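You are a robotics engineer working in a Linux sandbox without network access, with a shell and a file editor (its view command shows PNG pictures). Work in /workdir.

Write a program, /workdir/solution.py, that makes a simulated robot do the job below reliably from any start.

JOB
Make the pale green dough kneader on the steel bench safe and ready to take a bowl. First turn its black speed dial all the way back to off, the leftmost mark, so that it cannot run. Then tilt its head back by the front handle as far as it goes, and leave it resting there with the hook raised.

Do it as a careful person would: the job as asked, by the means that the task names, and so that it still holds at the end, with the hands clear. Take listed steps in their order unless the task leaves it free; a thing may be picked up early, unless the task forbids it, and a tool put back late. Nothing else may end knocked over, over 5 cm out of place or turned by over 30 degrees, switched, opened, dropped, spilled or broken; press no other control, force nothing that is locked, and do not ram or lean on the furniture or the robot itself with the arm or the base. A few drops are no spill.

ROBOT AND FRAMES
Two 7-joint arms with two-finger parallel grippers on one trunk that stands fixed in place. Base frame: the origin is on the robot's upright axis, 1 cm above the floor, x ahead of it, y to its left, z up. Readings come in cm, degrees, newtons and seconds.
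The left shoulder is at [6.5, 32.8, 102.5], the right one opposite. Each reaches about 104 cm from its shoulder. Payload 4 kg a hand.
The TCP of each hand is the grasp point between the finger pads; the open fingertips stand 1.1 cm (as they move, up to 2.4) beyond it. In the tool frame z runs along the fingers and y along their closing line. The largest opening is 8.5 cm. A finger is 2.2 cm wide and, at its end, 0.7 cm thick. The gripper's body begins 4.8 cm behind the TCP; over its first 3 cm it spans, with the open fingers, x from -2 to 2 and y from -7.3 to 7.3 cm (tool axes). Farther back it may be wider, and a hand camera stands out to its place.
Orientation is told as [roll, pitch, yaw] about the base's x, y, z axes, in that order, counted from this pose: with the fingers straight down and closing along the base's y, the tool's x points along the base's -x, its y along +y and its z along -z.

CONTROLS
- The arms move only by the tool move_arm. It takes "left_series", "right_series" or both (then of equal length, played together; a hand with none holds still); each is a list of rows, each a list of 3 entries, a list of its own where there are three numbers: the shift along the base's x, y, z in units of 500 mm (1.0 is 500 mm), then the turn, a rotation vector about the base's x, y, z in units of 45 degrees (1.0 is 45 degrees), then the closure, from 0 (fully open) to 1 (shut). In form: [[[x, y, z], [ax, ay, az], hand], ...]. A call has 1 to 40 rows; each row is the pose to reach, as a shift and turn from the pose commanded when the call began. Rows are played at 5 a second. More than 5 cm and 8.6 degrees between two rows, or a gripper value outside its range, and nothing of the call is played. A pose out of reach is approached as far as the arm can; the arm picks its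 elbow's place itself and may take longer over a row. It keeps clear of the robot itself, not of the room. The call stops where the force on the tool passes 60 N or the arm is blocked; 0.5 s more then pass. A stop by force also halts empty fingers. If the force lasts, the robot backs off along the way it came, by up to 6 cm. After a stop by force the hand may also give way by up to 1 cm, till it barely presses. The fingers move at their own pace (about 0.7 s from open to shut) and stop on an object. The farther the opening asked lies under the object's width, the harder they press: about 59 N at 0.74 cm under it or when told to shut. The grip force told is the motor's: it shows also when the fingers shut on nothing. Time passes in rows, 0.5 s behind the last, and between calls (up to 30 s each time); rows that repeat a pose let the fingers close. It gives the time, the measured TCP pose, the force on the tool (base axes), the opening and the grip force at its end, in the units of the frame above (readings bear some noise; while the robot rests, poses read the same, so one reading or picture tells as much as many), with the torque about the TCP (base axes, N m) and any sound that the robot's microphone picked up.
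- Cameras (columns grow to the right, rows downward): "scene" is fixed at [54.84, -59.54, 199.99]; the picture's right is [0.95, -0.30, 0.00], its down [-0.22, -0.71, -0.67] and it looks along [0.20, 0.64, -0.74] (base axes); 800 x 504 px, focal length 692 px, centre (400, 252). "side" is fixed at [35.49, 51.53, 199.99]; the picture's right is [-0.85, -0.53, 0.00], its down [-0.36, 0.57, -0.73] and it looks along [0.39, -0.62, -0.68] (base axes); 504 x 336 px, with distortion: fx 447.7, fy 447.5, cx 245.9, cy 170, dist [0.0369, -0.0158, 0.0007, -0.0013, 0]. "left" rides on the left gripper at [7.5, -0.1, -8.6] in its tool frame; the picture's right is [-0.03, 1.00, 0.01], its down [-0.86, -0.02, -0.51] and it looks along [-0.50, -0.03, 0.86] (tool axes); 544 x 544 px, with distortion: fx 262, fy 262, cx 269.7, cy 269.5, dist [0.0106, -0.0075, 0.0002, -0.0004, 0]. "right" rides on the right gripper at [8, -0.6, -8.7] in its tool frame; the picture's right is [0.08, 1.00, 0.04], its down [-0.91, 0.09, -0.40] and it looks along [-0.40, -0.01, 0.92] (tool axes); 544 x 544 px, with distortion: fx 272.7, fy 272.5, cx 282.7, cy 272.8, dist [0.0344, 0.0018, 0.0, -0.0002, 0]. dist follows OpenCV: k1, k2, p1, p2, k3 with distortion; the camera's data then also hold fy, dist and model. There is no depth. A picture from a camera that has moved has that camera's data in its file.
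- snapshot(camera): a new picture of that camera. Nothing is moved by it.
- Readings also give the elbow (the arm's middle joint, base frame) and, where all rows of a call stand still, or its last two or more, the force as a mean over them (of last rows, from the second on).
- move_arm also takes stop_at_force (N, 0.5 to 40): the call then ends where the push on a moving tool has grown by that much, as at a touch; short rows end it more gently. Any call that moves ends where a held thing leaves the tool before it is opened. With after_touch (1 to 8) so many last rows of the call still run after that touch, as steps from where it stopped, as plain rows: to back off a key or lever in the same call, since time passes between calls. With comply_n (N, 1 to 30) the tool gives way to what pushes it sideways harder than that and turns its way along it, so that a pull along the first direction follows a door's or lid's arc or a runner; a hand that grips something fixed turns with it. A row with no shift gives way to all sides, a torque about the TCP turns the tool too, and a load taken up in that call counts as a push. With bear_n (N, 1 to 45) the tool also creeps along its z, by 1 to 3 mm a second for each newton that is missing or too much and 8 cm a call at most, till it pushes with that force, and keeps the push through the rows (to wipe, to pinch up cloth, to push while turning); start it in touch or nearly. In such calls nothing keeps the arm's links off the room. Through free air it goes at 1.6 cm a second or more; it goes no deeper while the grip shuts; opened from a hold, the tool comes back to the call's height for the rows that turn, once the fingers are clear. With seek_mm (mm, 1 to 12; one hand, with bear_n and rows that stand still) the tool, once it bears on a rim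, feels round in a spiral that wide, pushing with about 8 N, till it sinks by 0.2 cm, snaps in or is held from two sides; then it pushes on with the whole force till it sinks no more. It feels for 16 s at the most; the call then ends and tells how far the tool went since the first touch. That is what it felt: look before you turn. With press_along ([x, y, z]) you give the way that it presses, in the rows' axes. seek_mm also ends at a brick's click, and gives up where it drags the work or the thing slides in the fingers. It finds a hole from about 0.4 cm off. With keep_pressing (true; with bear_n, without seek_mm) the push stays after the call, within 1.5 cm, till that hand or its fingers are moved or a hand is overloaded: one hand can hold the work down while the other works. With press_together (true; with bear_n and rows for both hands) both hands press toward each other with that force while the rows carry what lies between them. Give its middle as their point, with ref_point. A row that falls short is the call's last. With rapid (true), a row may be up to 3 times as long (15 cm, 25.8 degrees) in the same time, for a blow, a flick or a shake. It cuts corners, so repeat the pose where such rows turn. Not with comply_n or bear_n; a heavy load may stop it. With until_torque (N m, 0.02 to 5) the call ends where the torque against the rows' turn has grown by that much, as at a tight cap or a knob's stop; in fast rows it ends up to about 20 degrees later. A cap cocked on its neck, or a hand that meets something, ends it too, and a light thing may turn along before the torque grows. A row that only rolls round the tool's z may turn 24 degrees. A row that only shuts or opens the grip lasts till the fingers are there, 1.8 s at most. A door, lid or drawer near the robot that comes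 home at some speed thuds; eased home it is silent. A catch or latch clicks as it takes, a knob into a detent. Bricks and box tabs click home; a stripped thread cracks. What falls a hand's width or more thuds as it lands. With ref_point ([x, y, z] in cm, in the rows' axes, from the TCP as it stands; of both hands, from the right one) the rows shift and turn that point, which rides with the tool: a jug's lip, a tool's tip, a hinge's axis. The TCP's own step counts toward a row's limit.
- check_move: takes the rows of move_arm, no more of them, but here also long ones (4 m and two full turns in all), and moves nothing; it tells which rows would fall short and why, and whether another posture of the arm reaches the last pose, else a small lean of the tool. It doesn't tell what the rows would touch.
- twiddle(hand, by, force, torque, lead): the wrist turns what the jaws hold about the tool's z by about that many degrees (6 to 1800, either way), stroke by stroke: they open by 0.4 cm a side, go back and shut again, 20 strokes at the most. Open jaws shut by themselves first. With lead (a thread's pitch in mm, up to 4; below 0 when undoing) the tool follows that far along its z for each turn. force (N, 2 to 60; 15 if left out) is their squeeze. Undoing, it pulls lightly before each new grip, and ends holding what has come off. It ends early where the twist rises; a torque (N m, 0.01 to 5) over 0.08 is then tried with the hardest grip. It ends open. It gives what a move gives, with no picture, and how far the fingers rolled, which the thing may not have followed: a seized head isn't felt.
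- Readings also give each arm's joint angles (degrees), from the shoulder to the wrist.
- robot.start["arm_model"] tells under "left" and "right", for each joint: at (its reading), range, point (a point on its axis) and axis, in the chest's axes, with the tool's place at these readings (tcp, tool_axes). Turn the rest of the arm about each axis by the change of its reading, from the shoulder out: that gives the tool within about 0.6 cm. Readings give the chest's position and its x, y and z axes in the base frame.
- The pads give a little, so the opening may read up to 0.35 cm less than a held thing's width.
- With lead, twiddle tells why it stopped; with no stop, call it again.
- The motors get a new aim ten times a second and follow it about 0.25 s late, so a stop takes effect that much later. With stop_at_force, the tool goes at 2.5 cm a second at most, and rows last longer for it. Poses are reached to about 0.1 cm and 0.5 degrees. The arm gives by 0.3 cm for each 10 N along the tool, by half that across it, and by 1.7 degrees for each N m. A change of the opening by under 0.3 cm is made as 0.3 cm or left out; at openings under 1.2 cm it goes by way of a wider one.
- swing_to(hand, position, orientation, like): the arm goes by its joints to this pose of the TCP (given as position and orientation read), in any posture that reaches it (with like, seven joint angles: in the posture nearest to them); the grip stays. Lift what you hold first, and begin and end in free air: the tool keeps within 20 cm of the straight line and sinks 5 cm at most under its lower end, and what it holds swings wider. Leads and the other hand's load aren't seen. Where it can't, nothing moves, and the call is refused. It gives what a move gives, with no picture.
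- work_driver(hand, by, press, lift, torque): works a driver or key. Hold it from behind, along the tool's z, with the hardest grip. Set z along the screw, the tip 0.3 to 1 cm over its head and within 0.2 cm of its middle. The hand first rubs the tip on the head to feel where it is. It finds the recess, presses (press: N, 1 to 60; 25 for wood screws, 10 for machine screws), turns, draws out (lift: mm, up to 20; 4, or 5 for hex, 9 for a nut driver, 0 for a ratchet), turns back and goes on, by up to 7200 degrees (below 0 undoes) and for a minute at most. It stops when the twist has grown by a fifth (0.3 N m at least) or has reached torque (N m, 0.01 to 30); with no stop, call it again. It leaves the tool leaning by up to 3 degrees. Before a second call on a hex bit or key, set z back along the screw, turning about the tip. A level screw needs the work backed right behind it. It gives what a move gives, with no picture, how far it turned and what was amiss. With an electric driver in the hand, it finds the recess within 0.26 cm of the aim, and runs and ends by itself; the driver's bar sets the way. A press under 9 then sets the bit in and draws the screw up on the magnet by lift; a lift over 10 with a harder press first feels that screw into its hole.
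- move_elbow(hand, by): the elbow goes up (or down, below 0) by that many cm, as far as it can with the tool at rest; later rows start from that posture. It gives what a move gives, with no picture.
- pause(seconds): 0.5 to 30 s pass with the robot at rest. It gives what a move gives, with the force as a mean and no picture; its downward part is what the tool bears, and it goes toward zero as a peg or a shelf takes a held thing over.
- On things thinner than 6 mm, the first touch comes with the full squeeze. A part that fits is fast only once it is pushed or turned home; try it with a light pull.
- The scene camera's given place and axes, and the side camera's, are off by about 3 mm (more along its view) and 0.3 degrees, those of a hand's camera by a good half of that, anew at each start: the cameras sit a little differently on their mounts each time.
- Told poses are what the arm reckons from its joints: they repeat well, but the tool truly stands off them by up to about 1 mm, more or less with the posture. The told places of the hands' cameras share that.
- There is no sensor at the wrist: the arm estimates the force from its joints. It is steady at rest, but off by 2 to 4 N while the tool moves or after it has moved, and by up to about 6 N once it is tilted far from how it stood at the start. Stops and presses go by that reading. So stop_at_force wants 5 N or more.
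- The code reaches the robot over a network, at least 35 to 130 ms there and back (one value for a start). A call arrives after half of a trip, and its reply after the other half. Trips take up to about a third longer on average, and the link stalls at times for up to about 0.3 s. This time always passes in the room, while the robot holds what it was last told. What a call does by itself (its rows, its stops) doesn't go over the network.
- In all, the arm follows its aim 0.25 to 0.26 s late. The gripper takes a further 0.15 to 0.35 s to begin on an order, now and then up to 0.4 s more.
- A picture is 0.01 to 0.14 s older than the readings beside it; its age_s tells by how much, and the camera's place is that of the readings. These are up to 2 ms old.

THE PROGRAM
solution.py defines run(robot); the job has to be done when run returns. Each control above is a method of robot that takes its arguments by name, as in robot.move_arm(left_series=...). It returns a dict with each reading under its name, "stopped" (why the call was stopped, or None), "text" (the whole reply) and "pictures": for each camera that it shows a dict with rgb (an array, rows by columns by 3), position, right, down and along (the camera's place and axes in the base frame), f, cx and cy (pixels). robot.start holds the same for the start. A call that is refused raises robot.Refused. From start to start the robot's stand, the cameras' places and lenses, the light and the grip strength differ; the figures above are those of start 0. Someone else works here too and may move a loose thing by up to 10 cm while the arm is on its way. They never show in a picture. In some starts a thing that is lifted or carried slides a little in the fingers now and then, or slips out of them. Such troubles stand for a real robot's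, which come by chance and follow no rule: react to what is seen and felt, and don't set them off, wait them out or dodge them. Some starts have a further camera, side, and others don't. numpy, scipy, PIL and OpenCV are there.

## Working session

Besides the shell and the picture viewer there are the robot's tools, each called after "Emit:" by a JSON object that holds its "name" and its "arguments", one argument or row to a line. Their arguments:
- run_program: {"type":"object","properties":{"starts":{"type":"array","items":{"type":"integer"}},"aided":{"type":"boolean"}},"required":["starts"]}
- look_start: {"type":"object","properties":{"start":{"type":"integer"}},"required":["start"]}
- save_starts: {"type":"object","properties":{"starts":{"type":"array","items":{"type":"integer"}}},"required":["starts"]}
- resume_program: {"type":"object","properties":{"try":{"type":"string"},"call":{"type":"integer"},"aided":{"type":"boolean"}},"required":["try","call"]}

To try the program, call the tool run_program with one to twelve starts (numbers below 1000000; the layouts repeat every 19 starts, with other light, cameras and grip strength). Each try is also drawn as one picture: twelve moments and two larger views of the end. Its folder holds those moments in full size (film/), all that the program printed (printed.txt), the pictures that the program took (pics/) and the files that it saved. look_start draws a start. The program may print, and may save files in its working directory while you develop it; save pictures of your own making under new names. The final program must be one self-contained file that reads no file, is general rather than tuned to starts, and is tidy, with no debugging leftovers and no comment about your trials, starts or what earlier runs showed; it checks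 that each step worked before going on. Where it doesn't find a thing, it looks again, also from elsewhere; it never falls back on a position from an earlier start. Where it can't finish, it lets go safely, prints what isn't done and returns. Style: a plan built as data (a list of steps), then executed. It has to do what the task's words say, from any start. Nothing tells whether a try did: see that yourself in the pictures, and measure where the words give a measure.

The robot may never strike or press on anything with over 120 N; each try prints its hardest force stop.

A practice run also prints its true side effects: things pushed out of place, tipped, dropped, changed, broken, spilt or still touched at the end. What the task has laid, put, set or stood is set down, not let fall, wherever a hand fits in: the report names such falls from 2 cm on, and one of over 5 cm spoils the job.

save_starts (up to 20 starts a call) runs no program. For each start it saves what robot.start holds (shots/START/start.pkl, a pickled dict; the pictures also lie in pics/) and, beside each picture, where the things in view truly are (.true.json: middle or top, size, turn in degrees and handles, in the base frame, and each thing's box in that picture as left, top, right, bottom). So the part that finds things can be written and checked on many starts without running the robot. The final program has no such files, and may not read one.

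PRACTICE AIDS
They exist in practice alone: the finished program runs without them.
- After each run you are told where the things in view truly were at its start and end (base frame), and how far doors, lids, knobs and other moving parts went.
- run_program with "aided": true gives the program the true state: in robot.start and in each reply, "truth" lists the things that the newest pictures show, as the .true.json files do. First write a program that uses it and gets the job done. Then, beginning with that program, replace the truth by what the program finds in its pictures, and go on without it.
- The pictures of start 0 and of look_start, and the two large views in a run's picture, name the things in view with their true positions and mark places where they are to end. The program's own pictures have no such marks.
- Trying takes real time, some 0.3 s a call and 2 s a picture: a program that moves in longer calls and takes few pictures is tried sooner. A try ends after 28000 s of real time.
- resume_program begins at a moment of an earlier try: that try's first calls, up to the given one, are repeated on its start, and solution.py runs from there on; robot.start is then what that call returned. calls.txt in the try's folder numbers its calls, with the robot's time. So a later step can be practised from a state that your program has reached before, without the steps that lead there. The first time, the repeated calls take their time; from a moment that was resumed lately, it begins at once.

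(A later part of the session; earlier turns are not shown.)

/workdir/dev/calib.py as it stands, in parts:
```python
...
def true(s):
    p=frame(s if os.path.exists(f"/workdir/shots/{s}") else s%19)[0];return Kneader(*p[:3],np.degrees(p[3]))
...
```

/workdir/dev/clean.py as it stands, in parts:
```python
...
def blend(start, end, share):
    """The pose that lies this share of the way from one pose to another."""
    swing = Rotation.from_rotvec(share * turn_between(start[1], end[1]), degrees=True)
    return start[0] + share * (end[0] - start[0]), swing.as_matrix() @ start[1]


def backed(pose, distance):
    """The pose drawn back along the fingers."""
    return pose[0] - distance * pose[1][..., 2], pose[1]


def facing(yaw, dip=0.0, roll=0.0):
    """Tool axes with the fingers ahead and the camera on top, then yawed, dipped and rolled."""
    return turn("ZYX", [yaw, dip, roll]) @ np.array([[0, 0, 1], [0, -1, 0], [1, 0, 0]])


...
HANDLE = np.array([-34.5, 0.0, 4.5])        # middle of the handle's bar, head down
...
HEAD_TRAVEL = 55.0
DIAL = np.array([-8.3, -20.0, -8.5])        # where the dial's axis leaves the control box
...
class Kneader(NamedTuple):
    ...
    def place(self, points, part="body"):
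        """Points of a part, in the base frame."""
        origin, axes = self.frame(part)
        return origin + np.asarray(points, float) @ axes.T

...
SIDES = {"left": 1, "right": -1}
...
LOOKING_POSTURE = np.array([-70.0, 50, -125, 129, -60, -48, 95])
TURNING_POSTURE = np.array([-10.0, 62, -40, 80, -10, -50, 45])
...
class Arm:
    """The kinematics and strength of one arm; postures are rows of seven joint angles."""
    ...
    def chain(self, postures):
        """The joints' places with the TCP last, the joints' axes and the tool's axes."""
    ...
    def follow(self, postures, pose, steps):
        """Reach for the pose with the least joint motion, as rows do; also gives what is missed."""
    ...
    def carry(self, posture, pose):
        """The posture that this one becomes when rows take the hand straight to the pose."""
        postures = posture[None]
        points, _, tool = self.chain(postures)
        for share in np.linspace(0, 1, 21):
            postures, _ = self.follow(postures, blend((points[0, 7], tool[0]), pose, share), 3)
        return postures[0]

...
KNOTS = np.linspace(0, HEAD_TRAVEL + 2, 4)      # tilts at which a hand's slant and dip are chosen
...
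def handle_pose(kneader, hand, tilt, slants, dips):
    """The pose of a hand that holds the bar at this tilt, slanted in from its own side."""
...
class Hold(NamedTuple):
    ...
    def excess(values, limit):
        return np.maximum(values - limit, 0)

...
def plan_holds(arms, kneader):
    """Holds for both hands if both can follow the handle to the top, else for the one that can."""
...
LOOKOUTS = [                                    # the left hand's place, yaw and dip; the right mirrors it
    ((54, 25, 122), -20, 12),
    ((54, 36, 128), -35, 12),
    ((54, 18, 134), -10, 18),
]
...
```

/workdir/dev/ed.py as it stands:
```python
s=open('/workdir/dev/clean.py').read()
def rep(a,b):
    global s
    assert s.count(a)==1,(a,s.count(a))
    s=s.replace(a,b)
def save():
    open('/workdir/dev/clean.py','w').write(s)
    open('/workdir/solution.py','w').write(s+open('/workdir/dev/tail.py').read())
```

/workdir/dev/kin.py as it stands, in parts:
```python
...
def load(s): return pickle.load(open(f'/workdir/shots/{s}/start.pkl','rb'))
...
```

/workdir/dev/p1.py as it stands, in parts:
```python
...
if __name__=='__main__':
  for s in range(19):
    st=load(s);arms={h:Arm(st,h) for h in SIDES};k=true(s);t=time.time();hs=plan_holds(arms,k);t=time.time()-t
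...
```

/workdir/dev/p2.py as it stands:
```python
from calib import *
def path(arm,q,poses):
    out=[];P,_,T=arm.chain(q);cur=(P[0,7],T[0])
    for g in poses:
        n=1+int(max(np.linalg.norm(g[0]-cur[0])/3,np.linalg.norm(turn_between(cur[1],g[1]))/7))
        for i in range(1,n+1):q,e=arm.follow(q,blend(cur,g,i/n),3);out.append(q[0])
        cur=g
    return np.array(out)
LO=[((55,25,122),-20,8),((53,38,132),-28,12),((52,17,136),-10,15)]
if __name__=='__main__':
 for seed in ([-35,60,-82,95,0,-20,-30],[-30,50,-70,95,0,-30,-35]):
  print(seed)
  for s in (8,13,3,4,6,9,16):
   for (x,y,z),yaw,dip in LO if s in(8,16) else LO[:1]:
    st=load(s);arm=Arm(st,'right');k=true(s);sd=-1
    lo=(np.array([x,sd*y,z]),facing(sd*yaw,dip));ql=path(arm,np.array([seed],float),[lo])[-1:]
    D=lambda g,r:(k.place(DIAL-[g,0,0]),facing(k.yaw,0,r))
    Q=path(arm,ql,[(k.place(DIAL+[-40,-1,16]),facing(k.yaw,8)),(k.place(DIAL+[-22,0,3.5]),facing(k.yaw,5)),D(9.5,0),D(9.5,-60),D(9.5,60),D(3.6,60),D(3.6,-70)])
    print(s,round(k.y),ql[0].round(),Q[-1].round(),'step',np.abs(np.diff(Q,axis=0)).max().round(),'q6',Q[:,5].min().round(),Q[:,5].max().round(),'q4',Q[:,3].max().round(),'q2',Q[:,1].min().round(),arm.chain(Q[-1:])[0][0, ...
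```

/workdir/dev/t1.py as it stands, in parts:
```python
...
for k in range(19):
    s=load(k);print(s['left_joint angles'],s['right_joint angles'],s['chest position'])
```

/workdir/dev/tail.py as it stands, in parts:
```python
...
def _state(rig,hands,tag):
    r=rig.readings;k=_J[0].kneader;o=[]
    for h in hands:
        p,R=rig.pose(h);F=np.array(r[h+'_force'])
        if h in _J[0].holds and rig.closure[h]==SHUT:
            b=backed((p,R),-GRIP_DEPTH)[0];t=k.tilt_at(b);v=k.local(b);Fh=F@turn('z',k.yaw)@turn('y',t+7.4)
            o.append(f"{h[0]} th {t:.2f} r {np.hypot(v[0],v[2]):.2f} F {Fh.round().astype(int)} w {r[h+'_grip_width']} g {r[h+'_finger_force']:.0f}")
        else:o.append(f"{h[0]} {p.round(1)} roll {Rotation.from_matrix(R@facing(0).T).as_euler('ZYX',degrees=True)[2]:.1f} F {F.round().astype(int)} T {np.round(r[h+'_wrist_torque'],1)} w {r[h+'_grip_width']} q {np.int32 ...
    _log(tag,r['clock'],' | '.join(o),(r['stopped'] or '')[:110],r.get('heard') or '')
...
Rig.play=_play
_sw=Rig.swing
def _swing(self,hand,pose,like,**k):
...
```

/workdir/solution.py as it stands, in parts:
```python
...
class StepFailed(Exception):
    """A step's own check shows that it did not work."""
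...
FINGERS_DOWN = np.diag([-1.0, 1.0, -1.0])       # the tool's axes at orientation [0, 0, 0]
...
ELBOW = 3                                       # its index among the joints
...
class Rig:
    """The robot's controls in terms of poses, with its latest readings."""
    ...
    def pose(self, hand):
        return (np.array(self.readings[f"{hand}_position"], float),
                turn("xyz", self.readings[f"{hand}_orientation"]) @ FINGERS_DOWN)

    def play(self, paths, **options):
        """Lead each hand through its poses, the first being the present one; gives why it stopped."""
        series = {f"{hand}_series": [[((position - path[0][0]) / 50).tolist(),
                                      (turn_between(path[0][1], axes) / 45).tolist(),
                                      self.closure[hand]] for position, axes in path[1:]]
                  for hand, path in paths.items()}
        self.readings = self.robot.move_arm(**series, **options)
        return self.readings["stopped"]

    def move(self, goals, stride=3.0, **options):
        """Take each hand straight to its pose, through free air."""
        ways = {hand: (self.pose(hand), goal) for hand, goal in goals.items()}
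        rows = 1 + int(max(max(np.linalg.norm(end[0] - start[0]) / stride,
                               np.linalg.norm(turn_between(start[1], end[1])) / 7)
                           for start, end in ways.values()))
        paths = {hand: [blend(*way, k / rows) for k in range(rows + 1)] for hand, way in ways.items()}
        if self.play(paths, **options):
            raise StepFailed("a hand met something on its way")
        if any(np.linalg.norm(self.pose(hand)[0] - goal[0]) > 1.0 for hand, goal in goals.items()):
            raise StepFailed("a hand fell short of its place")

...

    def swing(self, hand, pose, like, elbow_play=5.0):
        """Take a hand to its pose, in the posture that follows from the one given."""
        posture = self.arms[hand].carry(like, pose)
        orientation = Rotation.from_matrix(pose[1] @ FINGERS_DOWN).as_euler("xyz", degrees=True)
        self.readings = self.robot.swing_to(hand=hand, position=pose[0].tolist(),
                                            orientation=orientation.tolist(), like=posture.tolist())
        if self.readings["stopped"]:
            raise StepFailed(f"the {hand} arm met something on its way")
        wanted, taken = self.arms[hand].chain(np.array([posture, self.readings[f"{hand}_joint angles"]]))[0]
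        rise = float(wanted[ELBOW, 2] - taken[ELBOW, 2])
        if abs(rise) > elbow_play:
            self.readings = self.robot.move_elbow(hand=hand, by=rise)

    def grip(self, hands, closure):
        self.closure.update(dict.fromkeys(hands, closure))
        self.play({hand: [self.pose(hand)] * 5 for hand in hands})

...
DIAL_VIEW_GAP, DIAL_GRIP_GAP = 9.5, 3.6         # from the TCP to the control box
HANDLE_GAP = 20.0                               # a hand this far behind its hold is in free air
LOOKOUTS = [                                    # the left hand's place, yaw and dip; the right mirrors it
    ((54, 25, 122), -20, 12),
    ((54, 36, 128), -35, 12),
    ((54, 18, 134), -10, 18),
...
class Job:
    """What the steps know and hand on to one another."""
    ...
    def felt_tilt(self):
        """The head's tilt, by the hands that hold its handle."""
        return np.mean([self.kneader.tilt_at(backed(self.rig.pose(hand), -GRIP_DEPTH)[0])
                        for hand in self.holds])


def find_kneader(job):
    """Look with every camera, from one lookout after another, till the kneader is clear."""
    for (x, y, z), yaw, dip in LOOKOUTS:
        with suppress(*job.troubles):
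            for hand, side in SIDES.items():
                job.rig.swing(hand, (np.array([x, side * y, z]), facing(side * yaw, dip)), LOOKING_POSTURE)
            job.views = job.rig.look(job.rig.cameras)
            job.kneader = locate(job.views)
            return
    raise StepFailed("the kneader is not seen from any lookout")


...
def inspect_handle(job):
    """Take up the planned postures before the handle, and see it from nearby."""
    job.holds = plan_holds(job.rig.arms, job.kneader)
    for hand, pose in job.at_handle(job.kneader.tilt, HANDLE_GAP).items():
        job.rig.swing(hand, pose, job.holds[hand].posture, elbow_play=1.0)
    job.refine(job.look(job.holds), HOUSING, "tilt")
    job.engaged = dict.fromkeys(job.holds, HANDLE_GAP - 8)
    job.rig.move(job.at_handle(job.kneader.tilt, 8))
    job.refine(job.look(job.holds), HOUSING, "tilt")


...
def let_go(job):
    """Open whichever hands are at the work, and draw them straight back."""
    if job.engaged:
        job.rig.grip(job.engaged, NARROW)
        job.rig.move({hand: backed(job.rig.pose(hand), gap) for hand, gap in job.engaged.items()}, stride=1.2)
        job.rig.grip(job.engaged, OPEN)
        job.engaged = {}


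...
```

```bash
cd /workdir/dev && cat > p4.py <<'E'
from p2 import *
def elbow(arm,q,z):
    for _ in range(200):
        P,A,T=arm.chain(q);dz=z-P[0,3,2]
        if abs(dz)<.2:break
        J=np.concatenate([np.cross(A,P[:,7:]-P[:,:7])/100,A],2)[0].T;n=np.linalg.svd(J)[2][-1]
        g=arm.chain(q+.5*n)[0][0,3,2]-P[0,3,2]
        if abs(g)<.005:break
        q,_=arm.follow(q+n*np.sign(g*dz)*min(2,abs(dz/g)*.5),(P[0,7],T[0]),2)
    return q
def steer(arm,q,pose,like,n=3):
    P,_,T=arm.chain(q);st=(P[0,7],T[0]);z0=P[0,3,2];z1=arm.chain(arm.carry(like,pose)[None])[0][0,3,2];Q=[]
    for s in np.arange(1,n+1)/n:
        Q+=list(path(arm,q,[blend(st,pose,s)]));q=elbow(arm,Q[-1][None],z0+s*(z1-z0));Q.append(q[0])
    return np.array(Q)
if __name__=='__main__':
  for s in (0,1,3,4,5,6,8,9,13,16,17):
    st=load(s);arms={h:Arm(st,h) for h in SIDES};o=[]
    for tilt in (0,25,52):
        k=true(s)._replace(tilt=tilt)
        for hand,h in plan_holds(arms,k).items():
            arm=arms[hand];sd=SIDES[hand];G=lambda t,g:backed(handle_pose(k,hand,t,h.slants,h.dips),g);r=[]
            for (x,y,z),yaw,dip in LOOKOUTS:
                q=arm.carry(LOOKING_POSTURE,(np.array([x,sd*y,z]),facing(sd*yaw,dip)))[None]
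                Q=steer(arm,q,G(tilt,20),h.posture);Q1=path(arm,Q[-1:],[G(tilt,0)]);Q2=path(arm,Q1[-1:],[G(t,0) for t in np.linspace(tilt,56.5,20)]+[G(55,20)])
                A=np.vstack([Q,Q1,Q2]);r.append((np.abs(Q1[-1]-h.posture).max(),-(arm.limits[:,1]-np.abs(A)).min(),np.abs(A[:,[4,6]]).max(),-arm.chain(A)[0][:,3,2].min()))
            o.append(f"{tilt}{hand[0]}:"+','.join(str(int(x)) for x in np.max(r,0)*[1,-1,1,-1]))
    print(s,*o)
E
python p4.py
```

```text
0 0l:0,8,160,89 0r:0,9,159,86 25l:0,14,160,110 25r:0,14,160,109 52l:147,14,160,117 52r:10,14,160,117
1 0l:97,15,159,117 25l:0,13,161,102 52l:1,13,161,116
3 0l:0,14,159,104 0r:0,14,160,100 25l:0,15,159,116 25r:0,15,159,111 52l:0,14,160,109 52r:1,14,160,117
4 0l:0,5,161,92 0r:0,9,160,90 25l:180,-69,244,111 25r:0,15,159,110 52l:162,-51,226,117 52r:1,15,159,117
5 0l:0,7,161,88 0r:0,14,160,101 25l:179,-84,259,114 25r:0,15,159,117 52l:178,1,173,117 52r:0,15,159,110
6 0l:0,7,160,93 0r:0,16,158,111 25l:180,-64,239,112 25r:0,16,158,117 52l:2,13,161,117 52r:0,15,159,116
8 0l:0,10,160,92 0r:0,6,161,90 25l:0,15,159,110 25r:0,14,160,114 52l:3,14,160,113 52r:7,14,160,117
9 0l:175,-47,222,117 25l:179,-50,225,117 52l:2,13,161,111
13 0l:0,10,160,101 0r:0,6,158,95 25l:0,14,160,111 25r:0,14,160,115 52l:11,14,160,110 52r:5,14,160,117
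16 0l:178,-61,236,117 25l:0,13,161,103 52l:1,12,162,111
17 0l:0,9,160,95 0r:0,7,159,87 25l:0,14,160,106 25r:0,15,159,116 52l:2,14,160,113 52r:66,14,160,117
```

```bash
cd /workdir/dev && python - <<'E'
s=open('p4.py').read()
a=s.index('def steer');b=s.index("if __name__")
s=s[:a]+'''def steer(arm,q,pose,like,n=5):
    P,_,T=arm.chain(np.linspace(q[0],arm.carry(like,pose),n+1)[1:]);Q=[]
    for p,t in zip(P,T):
        Q+=list(path(arm,q,[(p[7],t)]));q=elbow(arm,Q[-1][None],p[3,2]);Q.append(q[0])
    return np.array(Q)
'''+s[b:]
open('p4.py','w').write(s)
E
python p4.py
```

```text
0 0l:0,8,158,95 0r:0,10,160,93 25l:0,16,157,113 25r:0,16,157,113 52l:72,13,161,118 52r:10,14,160,118
1 0l:15,15,159,117 25l:0,16,158,106 52l:1,15,159,116
3 0l:0,14,158,110 0r:0,15,159,108 25l:0,15,159,117 25r:0,16,158,118 52l:0,16,158,112 52r:1,15,159,118
4 0l:0,6,158,98 0r:0,11,159,96 25l:0,16,157,115 25r:0,16,158,111 52l:50,15,159,118 52r:1,15,159,118
5 0l:0,7,158,95 0r:0,15,159,110 25l:0,16,157,117 25r:0,16,158,118 52l:3,15,159,118 52r:0,16,158,113
6 0l:0,7,157,99 0r:0,16,158,112 25l:0,15,159,116 25r:0,16,158,118 52l:1,13,161,117 52r:0,15,159,118
8 0l:0,11,159,99 0r:0,6,158,96 25l:0,16,156,113 25r:0,16,157,117 52l:4,14,160,117 52r:7,14,160,118
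9 0l:4,14,160,117 25l:0,14,160,117 52l:2,15,159,114
13 0l:0,10,158,106 0r:0,6,159,100 25l:0,16,158,114 25r:0,16,156,117 52l:10,15,159,112 52r:5,16,158,118
16 0l:3,15,159,117 25l:0,16,158,107 52l:0,15,159,112
17 0l:0,10,159,100 0r:0,8,160,93 25l:0,16,157,110 25r:0,16,156,118 52l:1,14,160,117 52r:3,14,160,118
```

```bash
cd /workdir/dev && python - <<'E'
import ed
from ed import rep,save
a=ed.s.index('    def swing(self');b=ed.s.index('    def grip(self')
ed.s=ed.s[:a]+'''    def reach(self, hand, pose, like):
        """Take a hand to its pose, and its arm into the posture that follows from the one given.

        Rows and the elbow lead the joints evenly there; where that would take the hand far
        out of its way, the robot finds a way itself.
        """
        arm, present = self.arms[hand], self.readings[f"{hand}_joint angles"]
        posture = arm.carry(like, pose)
        points, _, tools = arm.chain(np.linspace(present, posture, 2 + int(np.abs(posture - present).max() / 25)))
        if np.linalg.norm(points[:, -1] - np.linspace(points[0, -1], pose[0], len(points)), axis=1).max() > 12:
            orientation = Rotation.from_matrix(pose[1] @ FINGERS_DOWN).as_euler("xyz", degrees=True)
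            self.note_free(self.robot.swing_to(hand=hand, position=pose[0].tolist(),
                                               orientation=orientation.tolist(), like=posture.tolist()))
            return
        for places, tool in zip(points[1:], tools[1:]):
            self.move({hand: (places[-1], tool)})
            rise = float(places[ELBOW, 2] - self.readings[f"{hand}_elbow"][2])
            if abs(rise) > 1.0:
                with suppress(self.robot.Refused):
                    self.note_free(self.robot.move_elbow(hand=hand, by=rise))

'''+ed.s[b:]
rep('''    def play(self, paths''','''    def note_free(self, reply):
        """Keep the readings of a move that should have met nothing."""
        self.readings = reply
        if reply["stopped"]:
            raise StepFailed("an arm met something on its way")

    def play(self, paths''')
rep('def move(self, goals, stride=3.0, **options):','def move(self, goals, stride=3.0, within=1.0, **options):')
rep('goal[0]) > 1.0 for','goal[0]) > within for')
rep('''        job.rig.move({hand: backed(job.rig.pose(hand), gap) for hand, gap in job.engaged.items()}, stride=1.2)
''','''        job.rig.move({hand: backed(job.rig.pose(hand), gap) for hand, gap in job.engaged.items()},
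                     stride=1.2, within=4.0)
''')
rep(', elbow_play=1.0','')
ed.s=ed.s.replace('rig.swing(','rig.reach(')
t=open('tail.py').read().replace('Rig.swing','Rig.reach');open('tail.py','w').write(t)
save()
from calib import *
st=load(0)
for hand,sd in SIDES.items():
  arm=Arm(st,hand)
  for (x,y,z),yaw,dip in LOOKOUTS:
    q=arm.carry(LOOKING_POSTURE,(np.array([x,sd*y,z]),facing(sd*yaw,dip)));P=arm.chain(np.linspace(st[hand+'_joint angles'],q,9))[0][:,7]
    print(hand,q.round(),np.linalg.norm(P-np.linspace(P[0],P[-1],9),axis=1).max().round())
print({(tuple(np.round(load(s)['left_joint angles'],-1)),tuple(np.round(load(s)['right_joint angles'],-1))) for s in [*range(20),*range(100,140)]}.__len__(), np.ptp([load(s)['left_joint angles']+load(s)['right_joint angles'] for s in [*range(20),*range(100,140)]],axis=0))
E
cat > inject.py <<'E'
# fault injection
_run=run
def run(robot):
    robot.start['pictures'].pop('side',None)
    return _run(robot)
_cnt={}
def _hit(k):
    _cnt[k]=_cnt.get(k,0)+1;return _cnt[k]
_loc=locate
def locate(v):
    k=_loc(v)
    if _hit('loc') in (1,2,5):raise StepFailed('injected')
    return k
_roll=Rig.roll
def _r(self,hand,angle,stride,**o):
    if _hit('roll')==1:
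        _roll(self,hand,-55,stride);return 'injected'
    return _roll(self,hand,angle,stride,**o)
Rig.roll=_r
_lh=Job.lead_handle
def _l(self,a,b,s):
    r=_lh(self,a,b,s)
    if self.felt_tilt()>25 and _hit('a')==1:return 'injected'
    if self.felt_tilt()>51 and _hit('b')==1:return 'injected'
    return r
Job.lead_handle=_l
E
cat inject.py >> ../solution.py
```

```text
left [ -74.   51. -125.  129.  -65.  -47.   98.] 40.0
left [ -80.   71. -135.  106. -112.  -47.  167.] 53.0
left [ -68.   28. -131.  102.  -94.  -59.  109.] 44.0
right [ -74.   51. -125.  129.  -65.  -47.   98.] 43.0
right [ -80.   71. -135.  106. -112.  -47.  167.] 56.0
right [ -68.   28. -131.  102.  -94.  -59.  109.] 49.0
1 [0.2 0.3 0.2 0.2 0.2 0.3 0.4 0.3 0.3 0.3 0.5 0.3 0.4 0.4]
```

```bash
cd /workdir/dev && python - <<'E'
import ed
from ed import rep,save
rep('((54, 36, 128), -35, 12)','((50, 35, 123), -22, 16)')
rep('HANDLE_GAP = 20.0 ','HANDLE_GAP = 17.0 ')
save()
from calib import *
arm=Arm(load(0),'left')
for (x,y,z),yaw,dip in LOOKOUTS:print(arm.carry(LOOKING_POSTURE,(np.array([x,y,z]),facing(yaw,dip))).round())
E
cat inject.py >> ../solution.py
```

```text
[ -74.   51. -125.  129.  -65.  -47.   98.]
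[ -91.   62. -135.  123.  -96.  -43.  136.]
[ -68.   28. -131.  102.  -94.  -59.  109.]
```

Emit:
{"name": "run_program", "arguments": {
  "starts": [3,229,8,4]
}}

```text
start 3: the program ran to its end; ended at 450 s after 312 calls; force stops 0; side effects: none; picture: runs/014_start3/film.png
truly, at the start (base frame, cm): kneader speed dial middle [102.2, -20.4, 101.0], turned to 120.0 degrees (shut 0.0, open 120.0); kneader head middle [96.8, -0.1, 113.6], turned to -0.0 degrees (shut 0.0, open 55.0)
truly, at the end (base frame, cm): kneader speed dial middle [102.2, -20.4, 101.0], turned to 0.0 degrees (shut 0.0, open 120.0); kneader head middle [106.9, -0.6, 124.7], turned to 55.0 degrees (shut 0.0, open 55.0); water doser key middle [84.0, 45.6, 122.5], slid to -0.0 (shut 0.0, open 0.4); water doser dial middle [84.2, 57.6, 121.0], turned to 0.0 degrees (shut 0.0, open 120.0); dough hook middle [90.8, 0.3, 124.4], turned to -0.1 degrees (shut 0.0, open 360.0)
truly, parts that move: kneader speed dial turns from 0 (shut) to 120 (open) degrees: 120 at the start, 0 to 120 on the way, 0 at the end; kneader head turns from 0 (shut) to 55 (open) degrees: -0 at the start, -0 to 55 on the way, 55 at the end; water doser key slides from 0 (shut) to 4 (open) mm: -0 at the start, -0 to -0 on the way, -0 at the end; water doser dial turns from 0 (shut) to 120 (open) degrees: 0 at the start, 0 to 0 on the way, 0 at the end; dough hook turns from 0 (shut) to 360 (open) degrees: -0 at the start, -0.1 to -0 on the way, -0.1 at the end; sieve drawer slides from 0 (shut) to 368 (open) mm: -0 at the start, -0 to -0 on the way, -0 at the end
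Could not turn the speed dial to OFF: the dial does not turn freely.
Done: turn the speed dial to OFF
Could not tilt the head back to its stop: the head sticks at 31 degrees.
Could not tilt the head back to its stop: the head sticks at 53 degrees.
Done: tilt the head back to its stop

start 229: the program ran to its end; ended at 383 s after 232 calls; force stops 0; side effects: none; picture: runs/014_start229/film.png
truly, at the start (base frame, cm): kneader speed dial middle [102.0, -5.1, 101.6], turned to 120.0 degrees (shut 0.0, open 120.0); kneader head middle [93.3, 14.0, 114.3], turned to -0.0 degrees (shut 0.0, open 55.0)
truly, at the end (base frame, cm): kneader speed dial middle [102.0, -5.1, 101.6], turned to -0.0 degrees (shut 0.0, open 120.0); kneader head middle [102.9, 15.1, 125.2], turned to 53.4 degrees (shut 0.0, open 55.0); dough hook middle [86.9, 13.4, 124.4], turned to -0.1 degrees (shut 0.0, open 360.0)
truly, parts that move: kneader speed dial turns from 0 (shut) to 120 (open) degrees: 120 at the start, -0 to 120 on the way, -0 at the end; kneader head turns from 0 (shut) to 55 (open) degrees: -0 at the start, -0 to 53.4 on the way, 53.4 at the end; dough hook turns from 0 (shut) to 360 (open) degrees: -0 at the start, -0.1 to -0 on the way, -0.1 at the end; water doser dial turns from 0 (shut) to 120 (open) degrees: 0 at the start, 0 to 0 on the way, 0 at the end; sieve drawer slides from 0 (shut) to 368 (open) mm: -0 at the start, -0 to -0 on the way, -0 at the end
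Could not turn the speed dial to OFF: the dial does not turn freely.
Done: turn the speed dial to OFF
Could not tilt the head back to its stop: the head sticks at 31 degrees.
Could not tilt the head back to its stop: the head sticks at 53 degrees.
Could not tilt the head back to its stop: the head rests at only 53 degrees.
Not done: tilt the head back to its stop

start 8: the program ran to its end; ended at 362 s after 222 calls; force stops 0; side effects: none; picture: runs/014_start8/film.png
truly, at the start (base frame, cm): kneader speed dial middle [95.9, -30.0, 100.4], turned to 120.0 degrees (shut 0.0, open 120.0); kneader head middle [91.9, -9.3, 113.1], turned to -0.0 degrees (shut 0.0, open 55.0)
truly, at the end (base frame, cm): kneader speed dial middle [95.9, -30.0, 100.4], turned to -0.0 degrees (shut 0.0, open 120.0); kneader head middle [101.5, -10.5, 124.0], turned to 53.3 degrees (shut 0.0, open 55.0); dough hook middle [85.5, -8.5, 123.2], turned to -0.0 degrees (shut 0.0, open 360.0); water doser key middle [82.3, 37.1, 121.9], slid to -0.0 (shut 0.0, open 0.4); raisin jar middle [105.5, -18.5, 169.5], turned -91.0 degrees
truly, parts that move: kneader speed dial turns from 0 (shut) to 120 (open) degrees: 120 at the start, -0 to 120 on the way, -0 at the end; kneader head turns from 0 (shut) to 55 (open) degrees: -0 at the start, -0 to 53.3 on the way, 53.3 at the end; water doser key slides from 0 (shut) to 4 (open) mm: -0 at the start, -0 to -0 on the way, -0 at the end; water doser dial turns from 0 (shut) to 120 (open) degrees: 0 at the start, 0 to 0 on the way, 0 at the end; dough hook turns from 0 (shut) to 360 (open) degrees: -0 at the start, -0 to -0 on the way, -0 at the end; sieve drawer slides from 0 (shut) to 368 (open) mm: -0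 at the start, -0 to -0 on the way, -0 at the end
Could not turn the speed dial to OFF: the dial does not turn freely.
Done: turn the speed dial to OFF
Could not tilt the head back to its stop: it found no way there; nothing moved.
Could not tilt the head back to its stop: the head sticks at 30 degrees.
Could not tilt the head back to its stop: the head sticks at 53 degrees.
Not done: tilt the head back to its stop

start 4: the program ran to its end; ended at 354 s after 238 calls; force stops 0; side effects: none; picture: runs/014_start4/film.png
truly, at the start (base frame, cm): kneader speed dial middle [98.1, -8.8, 100.2], turned to 120.0 degrees (shut 0.0, open 120.0); kneader head middle [90.4, 10.7, 112.9], turned to -0.0 degrees (shut 0.0, open 55.0); water doser key middle [72.2, 54.6, 121.7], slid to -0.0 (shut 0.0, open 0.4)
truly, at the end (base frame, cm): kneader speed dial middle [98.1, -8.8, 100.2], turned to 0.0 degrees (shut 0.0, open 120.0); kneader head middle [100.1, 11.4, 123.8], turned to 53.6 degrees (shut 0.0, open 55.0); dough hook middle [84.0, 10.4, 123.1], turned to -0.0 degrees (shut 0.0, open 360.0); water doser key middle [72.2, 54.6, 121.7], slid to -0.0 (shut 0.0, open 0.4); raisin jar middle [105.4, 4.3, 169.3], turned -81.0 degrees
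truly, parts that move: kneader speed dial turns from 0 (shut) to 120 (open) degrees: 120 at the start, 0 to 120 on the way, 0 at the end; kneader head turns from 0 (shut) to 55 (open) degrees: -0 at the start, -0 to 53.6 on the way, 53.6 at the end; water doser key slides from 0 (shut) to 4 (open) mm: -0 at the start, -0 to -0 on the way, -0 at the end; dough hook turns from 0 (shut) to 360 (open) degrees: -0 at the start, -0 to -0 on the way, -0 at the end; water doser dial turns from 0 (shut) to 120 (open) degrees: 0 at the start, 0 to 0 on the way, 0 at the end; sieve drawer slides from 0 (shut) to 368 (open) mm: -0 at the start, -0 to -0 on the way, -0 at the end
Could not turn the speed dial to OFF: the dial does not turn freely.
Done: turn the speed dial to OFF
Could not tilt the head back to its stop: it found no way there; nothing moved.
Could not tilt the head back to its stop: the head sticks at 30 degrees.
Could not tilt the head back to its stop: the head sticks at 53 degrees.
Not done: tilt the head back to its stop
```

```bash
cd /workdir && for s in 8 4; do grep -B4 SWINGFAIL runs/014_start$s/log.txt | grep -v ^play | sed -E 's/F \[[^]]*\] T \[[^]]*\] w [0-9.]+//; s/ +/ /g' | cut -c1-130; echo; done; grep " th " runs/014_start229/log.txt | tail -9; grep " th " runs/014_start3/log.txt | tail -5 | cut -c1-140; for s in 3 229 8 4; do grep "^swing" runs/014_start$s/log.txt | awk '{printf "%s ",$3}'; echo; grep ^FIT runs/014_start$s/log.txt | awk '{printf "%s ",$NF}'; echo; done
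```

```text
swing dq 1 188.4 r [ 50. -35.1 123. ] roll -0.3 q [ -90 62 -135 123 -95 -43 136] 
FIT 13 [107.28, -11.21, 109.3, -6.83, 0.06, 0.0, 1.0] 0.88
SWINGFAIL it found no way there; nothing moved

swing dq 1 194.7 l [ 56.9 22.5 112.1] roll -86.5 q [ -63 85 -101 136 -9 -35 4] 
SWINGFAIL it found no way there; nothing moved

play 302.1 l th 53.47 r 34.69 F [  6  10 -36] w 1.33 g 47  
play 356.2 l th 53.22 r 34.73 F [ 1  3 -1] w 1.33 g 47  
play 357.4 l th 53.22 r 34.74 F [-1  4 -5] w 1.33 g 47  
play 358.6 l th 53.24 r 34.74 F [ 0  4 -9] w 1.33 g 46  
play 359.7 l th 53.26 r 34.74 F [ -1   6 -17] w 1.33 g 47  
play 360.9 l th 53.30 r 34.74 F [ -1   7 -21] w 1.33 g 47  
play 362.1 l th 53.34 r 34.73 F [ -1   9 -26] w 1.33 g 47  
play 363.2 l th 53.38 r 34.73 F [ -1   9 -29] w 1.33 g 46  
play 364.2 l th 53.42 r 34.73 F [ -1   5 -11] w 1.33 g 47  
play 414.9 l th 54.76 r 34.72 F [ -1   7 -21] w 1.27 g 82 | r th 54.82 r 34.78 F [  4  -9 -15] w 1.2 g 82  
play 416.0 l th 55.03 r 34.75 F [  1   5 -16] w 1.27 g 82 | r th 55.09 r 34.75 F [  4 -12 -18] w 1.2 g 82  
play 417.2 l th 55.08 r 34.74 F [  0   9 -29] w 1.27 g 83 | r th 55.15 r 34.75 F [  5 -13 -20] w 1.2 g 83  
play 418.3 l th 55.09 r 34.75 F [ -2  14 -44] w 1.27 g 83 | r th 55.15 r 34.75 F [  4 -17 -31] w 1.2 g 83  
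play 419.1 l th 55.08 r 34.74 F [  1   5 -15] w 1.27 g 83 | r th 55.15 r 34.75 F [  3 -14 -24] w 1.2 g 83  
5 4 1 1 6 5 1 2 1 2 2 1 1 3 1 1 2 3 2 1 1 1 2 2 2 0 
0.72 0.73 0.77 0.82 0.76 0.73 0.79 0.74 0.73 0.72 0.75 0.72 0.72 0.7 0.59 0.7 0.73 0.68 0.68 
5 5 1 1 6 5 1 1 1 3 1 0 1 1 20 1 2 3 1 1 3 0 1 
0.78 0.78 0.84 0.8 0.77 0.81 0.8 0.78 0.8 0.79 0.79 0.77 0.7 0.57 0.43 0.75 0.64 0.66 0.77 
5 5 2 1 3 5 1 1 1 4 0 1 1 1 2 2 1 0 0 0 1 1 
0.89 0.89 0.9 0.89 0.87 0.89 0.91 0.88 0.89 0.88 0.89 0.91 0.85 0.87 0.79 0.76 
5 5 2 2 6 6 2 3 2 3 3 1 1 3 1 1 1 3 3 1 1 3 1 
0.91 0.91 0.91 0.96 0.91 0.89 0.95 0.93 0.89 0.89 0.89 0.86 0.84 0.89 0.76 0.71 
```

```bash
cd /workdir/dev && python - <<'E'
s=open('p4.py').read()
a=s.index('def steer');b=s.index("if __name__")
s=s[:a]+'''def steer(arm,q,pose,like):
    g=arm.carry(like,pose);n=2+int(np.abs(g-q[0]).max()/25);assert abs(g[0]-q[0,0])<100
    P,_,T=arm.chain(np.linspace(q[0],g,n));Q=[]
    for p,z,t in list(zip(np.linspace(P[0,7],pose[0],n),P[:,3,2],T))[1:]:
        Q+=list(path(arm,q,[(p,t)]));q=elbow(arm,Q[-1][None],z);Q.append(q[0])
    return np.array(Q)
'''+s[b:].replace(',20)',',17)').replace('linspace(tilt,56.5,17)','linspace(tilt,56.5,20)')
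s=s.replace("A=np.vstack([Q,Q1,Q2]);r.append((np.abs(Q1[-1]-h.posture).max(),","lo=(np.array([x,sd*y,z]),facing(sd*yaw,dip));Q3=steer(arm,Q2[-1:],lo,LOOKING_POSTURE);A=np.vstack([Q,Q1,Q2,Q3]);r.append((np.abs(Q1[-1]-h.posture).max(),").replace("np.abs(A[:,[4,6]]).max()","np.abs(Q3[-1]-q[0]).max()")
s=s.replace("    print(s,*o)","""    arm=arms['right'];r=[]
    for (x,y,z),yaw,dip in LOOKOUTS:
        lo=(np.array([x,-y,z]),facing(-yaw,dip));q=arm.carry(LOOKING_POSTURE,lo)[None];g=(k.place(DIAL+[-36,-2,10]),facing(k.yaw,5))
        Q=steer(arm,q,g,TURNING_POSTURE);Q3=steer(arm,Q[-1:],lo,LOOKING_POSTURE);r.append((np.abs(Q[-1]-arm.carry(TURNING_POSTURE,g)).max(),np.abs(Q3[-1]-q[0]).max(),-np.vstack([Q,Q3])[:,1].min(),np.vstack([Q,Q3])[:,3].max()))
    print(s,*o,np.max(r,0).round())""")
open('p4.py','w').write(s)
E
cp clean.py ../solution.py; python p4.py
```

```text
0 0l:0,5,0,97 0r:0,3,0,95 25l:0,15,0,115 25r:0,15,0,115 52l:71,-2,179,123 52r:9,16,179,122 [  1.   1. -10. 131.]
1 0l:3,16,0,121 25l:0,15,0,108 52l:1,16,0,117 [  1.   1. -15. 129.]
3 0l:0,10,0,113 0r:0,11,0,111 25l:0,16,179,121 25r:0,16,1,120 52l:0,16,0,114 52r:1,16,0,120 [  1.   1. -13. 129.]Traceback (most recent call last):
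  File "/workdir/dev/p4.py", line 27, in <module>
    lo=(np.array([x,sd*y,z]),facing(sd*yaw,dip));Q3=steer(arm,Q2[-1:],lo,LOOKING_POSTURE);A=np.vstack([Q,Q1,Q2,Q3]);r.append((np.abs(Q1[-1]-h.posture).max(),-(arm.limits[:,1]-np.abs(A)).min(),np.abs(Q3[-1]-q[0]).max(),-arm.chain(A)[0][:,3,2].min()))
                                                    ~~~~~^^^^^^^^^^^^^^^^^^^^^^^^^^^^^^^^
  File "/workdir/dev/p4.py", line 12, in steer
    g=arm.carry(like,pose);n=2+int(np.abs(g-q[0]).max()/25);assert abs(g[0]-q[0,0])<100
                                                                   ^^^^^^^^^^^^^^^^^^^^
AssertionError
```

```bash
cd /workdir/dev && python - <<'E'
s=open('p4.py').read()
s=s.replace(";assert abs(g[0]-q[0,0])<100","").replace("zip(np.linspace(P[0,7],pose[0],n),","zip(P[:,7],").replace("    return np.array(Q)\nif","    ST_.append(np.linalg.norm(P[:,7]-np.linspace(P[0,7],pose[0],n),axis=1).max())\n    return np.array(Q)\nST_=[]\nif")
s=s.replace("-arm.chain(A)[0][:,3,2].min()","-np.linalg.norm(arm.chain(np.vstack([Q,Q3]))[0][:,7,None]-k.place([HANDLE,[-24,0,-15]],'head'),axis=2)[:len(Q)].min(),-np.linalg.norm(arm.chain(Q3)[0][:,7,None]-k._replace(tilt=55).place([HANDLE,[-24,0,-15]],'head'),axis=2).min()").replace("[1,-1,1,-1]","[1,-1,1,-1,-1]").replace("np.max(r,0).round())","np.max(r,0).round(),round(max(ST_)));ST_.clear()")
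open('p4.py','w').write(s)
E
python p4.py
```

```text
0 0l:0,12,0,19,20 0r:0,13,0,19,20 25l:0,16,0,19,20 25r:0,16,0,19,21 52l:150,16,0,14,15 52r:10,16,0,19,15 [  1.   1. -21. 131.] 20
1 0l:2,16,0,19,20 25l:0,16,0,19,20 52l:1,16,0,19,20 [  1.   1. -21. 129.] 13
3 0l:0,16,1,19,20 0r:0,16,0,19,21 25l:0,16,0,19,11 25r:0,16,0,19,21 52l:0,16,0,19,20 52r:1,16,0,19,21 [  0.   1. -21. 129.] 24
4 0l:0,9,0,19,20 0r:0,15,0,19,21 25l:0,16,0,19,20 25r:0,16,0,19,21 52l:179,-11,152,14,17 52r:1,16,154,19,13 [  1.   0. -20. 129.] 27
5 0l:0,11,0,19,20 0r:0,16,0,19,20 25l:0,16,179,19,18 25r:0,16,0,19,20 52l:180,16,90,13,16 52r:0,16,0,19,20 [  1.   1. -21. 129.] 16
6 0l:0,11,1,19,20 0r:0,16,0,19,21 25l:0,16,0,19,20 25r:0,16,0,19,20 52l:2,16,0,19,20 52r:0,16,0,19,20 [  1.   0. -21. 129.] 14
8 0l:0,16,0,19,21 0r:0,9,0,19,20 25l:0,16,0,19,20 25r:0,16,0,19,20 52l:2,16,0,19,21 52r:8,16,91,19,15 [  1.   1. -18. 137.] 16
9 0l:18,16,0,19,13 25l:0,16,0,19,20 52l:1,16,0,19,20 [  0.   1. -21. 129.] 14
13 0l:0,15,0,19,20 0r:0,11,0,19,20 25l:0,16,1,19,21 25r:0,16,0,19,20 52l:9,16,1,19,13 52r:4,16,0,19,21 [  1.   1. -20. 130.] 21
16 0l:10,16,0,19,20 25l:0,16,1,19,20 52l:0,16,0,19,20 [  0.   1. -22. 129.] 14
17 0l:0,14,1,19,20 0r:0,12,0,19,20 25l:0,16,0,19,21 25r:0,16,0,19,20 52l:2,16,0,19,21 52r:3,16,0,19,13 [  1.   1. -20. 132.] 20
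```

```bash
cd /workdir/dev && python - <<'E'
import ed
from ed import rep,save
rep('''        points, _, tools = arm.chain(np.linspace(present, posture, 2 + int(np.abs(posture - present).max() / 25)))
        if np.linalg.norm(points[:, -1] - np.linspace(points[0, -1], pose[0], len(points)), axis=1).max() > 12:
''','''        stages = 2 + int(np.abs(posture - present).max() / 25)
        points, _, tools = arm.chain(np.linspace(present, posture, stages))
        if np.linalg.norm(points[:, -1] - np.linspace(points[0, -1], pose[0], stages), axis=1).max() > 20:
''')
rep('''+ excess(np.abs(postures), arm.limits[:, 1] - 15).sum(1)
                       + excess(np.abs(postures - before).max(1), 16))
        awkward = (excess(np.abs(slants - 36), 8).sum(1) + excess(KNOTS - dips, 69).sum(1)
                   + 0.03 * (np.abs(np.diff(slants)) + np.abs(np.diff(dips))).sum(1))
''','''+ excess(np.abs(postures), arm.limits[:, 1] - 15).sum(1)
                       + excess(np.abs(postures - before).max(1), 16))
            awkward += 0.02 * excess(np.abs(postures[:, FOREARM] + 15), 45)
''')
rep('''        postures, strengths, faults = first, [], 0
''','''        postures, strengths, faults = first, [], 0
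        awkward = (excess(np.abs(slants - 36), 8).sum(1) + excess(KNOTS - dips, 69).sum(1)
                   + 0.03 * (np.abs(np.diff(slants)) + np.abs(np.diff(dips))).sum(1))
''')
rep('ELBOW = 3                                       # its index among the joints','ELBOW, FOREARM = 3, 4                           # their indices among the joints')
rep('''or aim < job.kneader.tilt + 1.5:
        if felt[-1] > HEAD_TRAVEL + 8:''','''or felt[-1] < HEAD_TRAVEL - 1:
        if aim > HEAD_TRAVEL + 8:''')
rep('tries: int = 3','tries: int = 4')
save()
E
cp clean.py ../solution.py; python p4.py; sed -i 's/for s in range(19):/for s in (1,3,6,9,12,16):/; /(x,y,z),yaw,dip=LOOK/d; /P=k.local/d; s/,.swing x.*$/)/; /print(t,ql/d' p1.py; python p1.py; cat clean.py tail.py inject.py > ../solution.py
```

```text
0 0l:0,12,1,19,21 0r:0,13,0,19,21 25l:0,16,0,19,20 25r:0,16,0,19,21 52l:3,16,0,19,21 52r:1,16,0,19,20 [  1.   1. -21. 131.] 14
1 0l:14,16,1,19,12 25l:0,16,0,19,20 52l:0,16,1,19,20 [  1.   1. -21. 129.] 18
3 0l:0,16,1,19,20 0r:0,16,0,19,21 25l:0,16,1,19,20 25r:0,16,1,19,21 52l:1,16,0,19,20 52r:1,16,0,19,20 [  0.   1. -21. 129.] 14
4 0l:0,9,0,19,20 0r:0,14,0,19,21 25l:0,16,0,19,20 25r:0,16,0,19,21 52l:9,-102,180,19,15 52r:3,16,0,19,21 [  1.   0. -20. 129.] 15
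5 0l:0,10,0,19,20 0r:0,16,0,19,20 25l:0,16,0,19,20 25r:0,16,0,19,20 52l:3,16,0,19,20 52r:0,16,0,19,20 [  1.   1. -21. 129.] 14
6 0l:0,11,0,19,20 0r:0,16,0,19,20 25l:0,16,0,19,20 25r:0,16,0,19,20 52l:8,16,0,19,20 52r:1,16,1,19,20 [  1.   0. -21. 129.] 14
8 0l:0,16,0,19,21 0r:0,9,0,19,20 25l:0,16,0,19,20 25r:0,16,0,19,20 52l:2,16,0,19,21 52r:2,16,0,19,20 [  1.   1. -18. 137.] 16
9 0l:12,16,0,19,20 25l:0,16,0,19,20 52l:1,16,0,19,20 [  0.   1. -21. 129.] 14
13 0l:0,15,0,19,20 0r:0,12,0,19,21 25l:0,16,0,19,21 25r:0,16,1,19,20 52l:5,16,0,19,21 52r:2,16,0,19,20 [  1.   1. -20. 130.] 15
16 0l:16,16,0,19,11 25l:0,16,1,19,20 52l:0,16,0,19,20 [  0.   1. -22. 129.] 18
17 0l:0,15,0,19,20 0r:0,12,0,19,20 25l:0,16,0,19,21 25r:0,16,0,19,20 52l:3,16,0,19,21 52r:3,16,1,19,20 [  1.   1. -20. 132.] 17
1 l [43 41 32 32] [14  2 -5 -9] F 58 q4 44 117 drift 1.4 elz 127.0
3 l [34 33 30 25] [ -2  -2  -3 -15] F 32 q4 16 130 drift 0.6 elz 119.0
3 r [41 40 40 30] [  0  -1  -1 -12] F 31 q4 16 128 drift 0.6 elz 119.0
6 l [38 38 38 38] [-7 -7 -7 -7] F 34 q4 31 137 drift 0.2 elz 110.0
6 r [43 40 38 33] [ -2  -3  -3 -15] F 32 q4 16 128 drift 0.5 elz 118.0
9 l [40 39 29 28] [ 12   3  -6 -10] F 52 q4 38 116 drift 0.2 elz 125.0
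12 l [41 38 30 30] [14  2 -5 -8] F 58 q4 43 117 drift 1.2 elz 127.0
16 l [40 35 29 29] [15  3 -4 -8] F 58 q4 44 117 drift 0.7 elz 127.0
```

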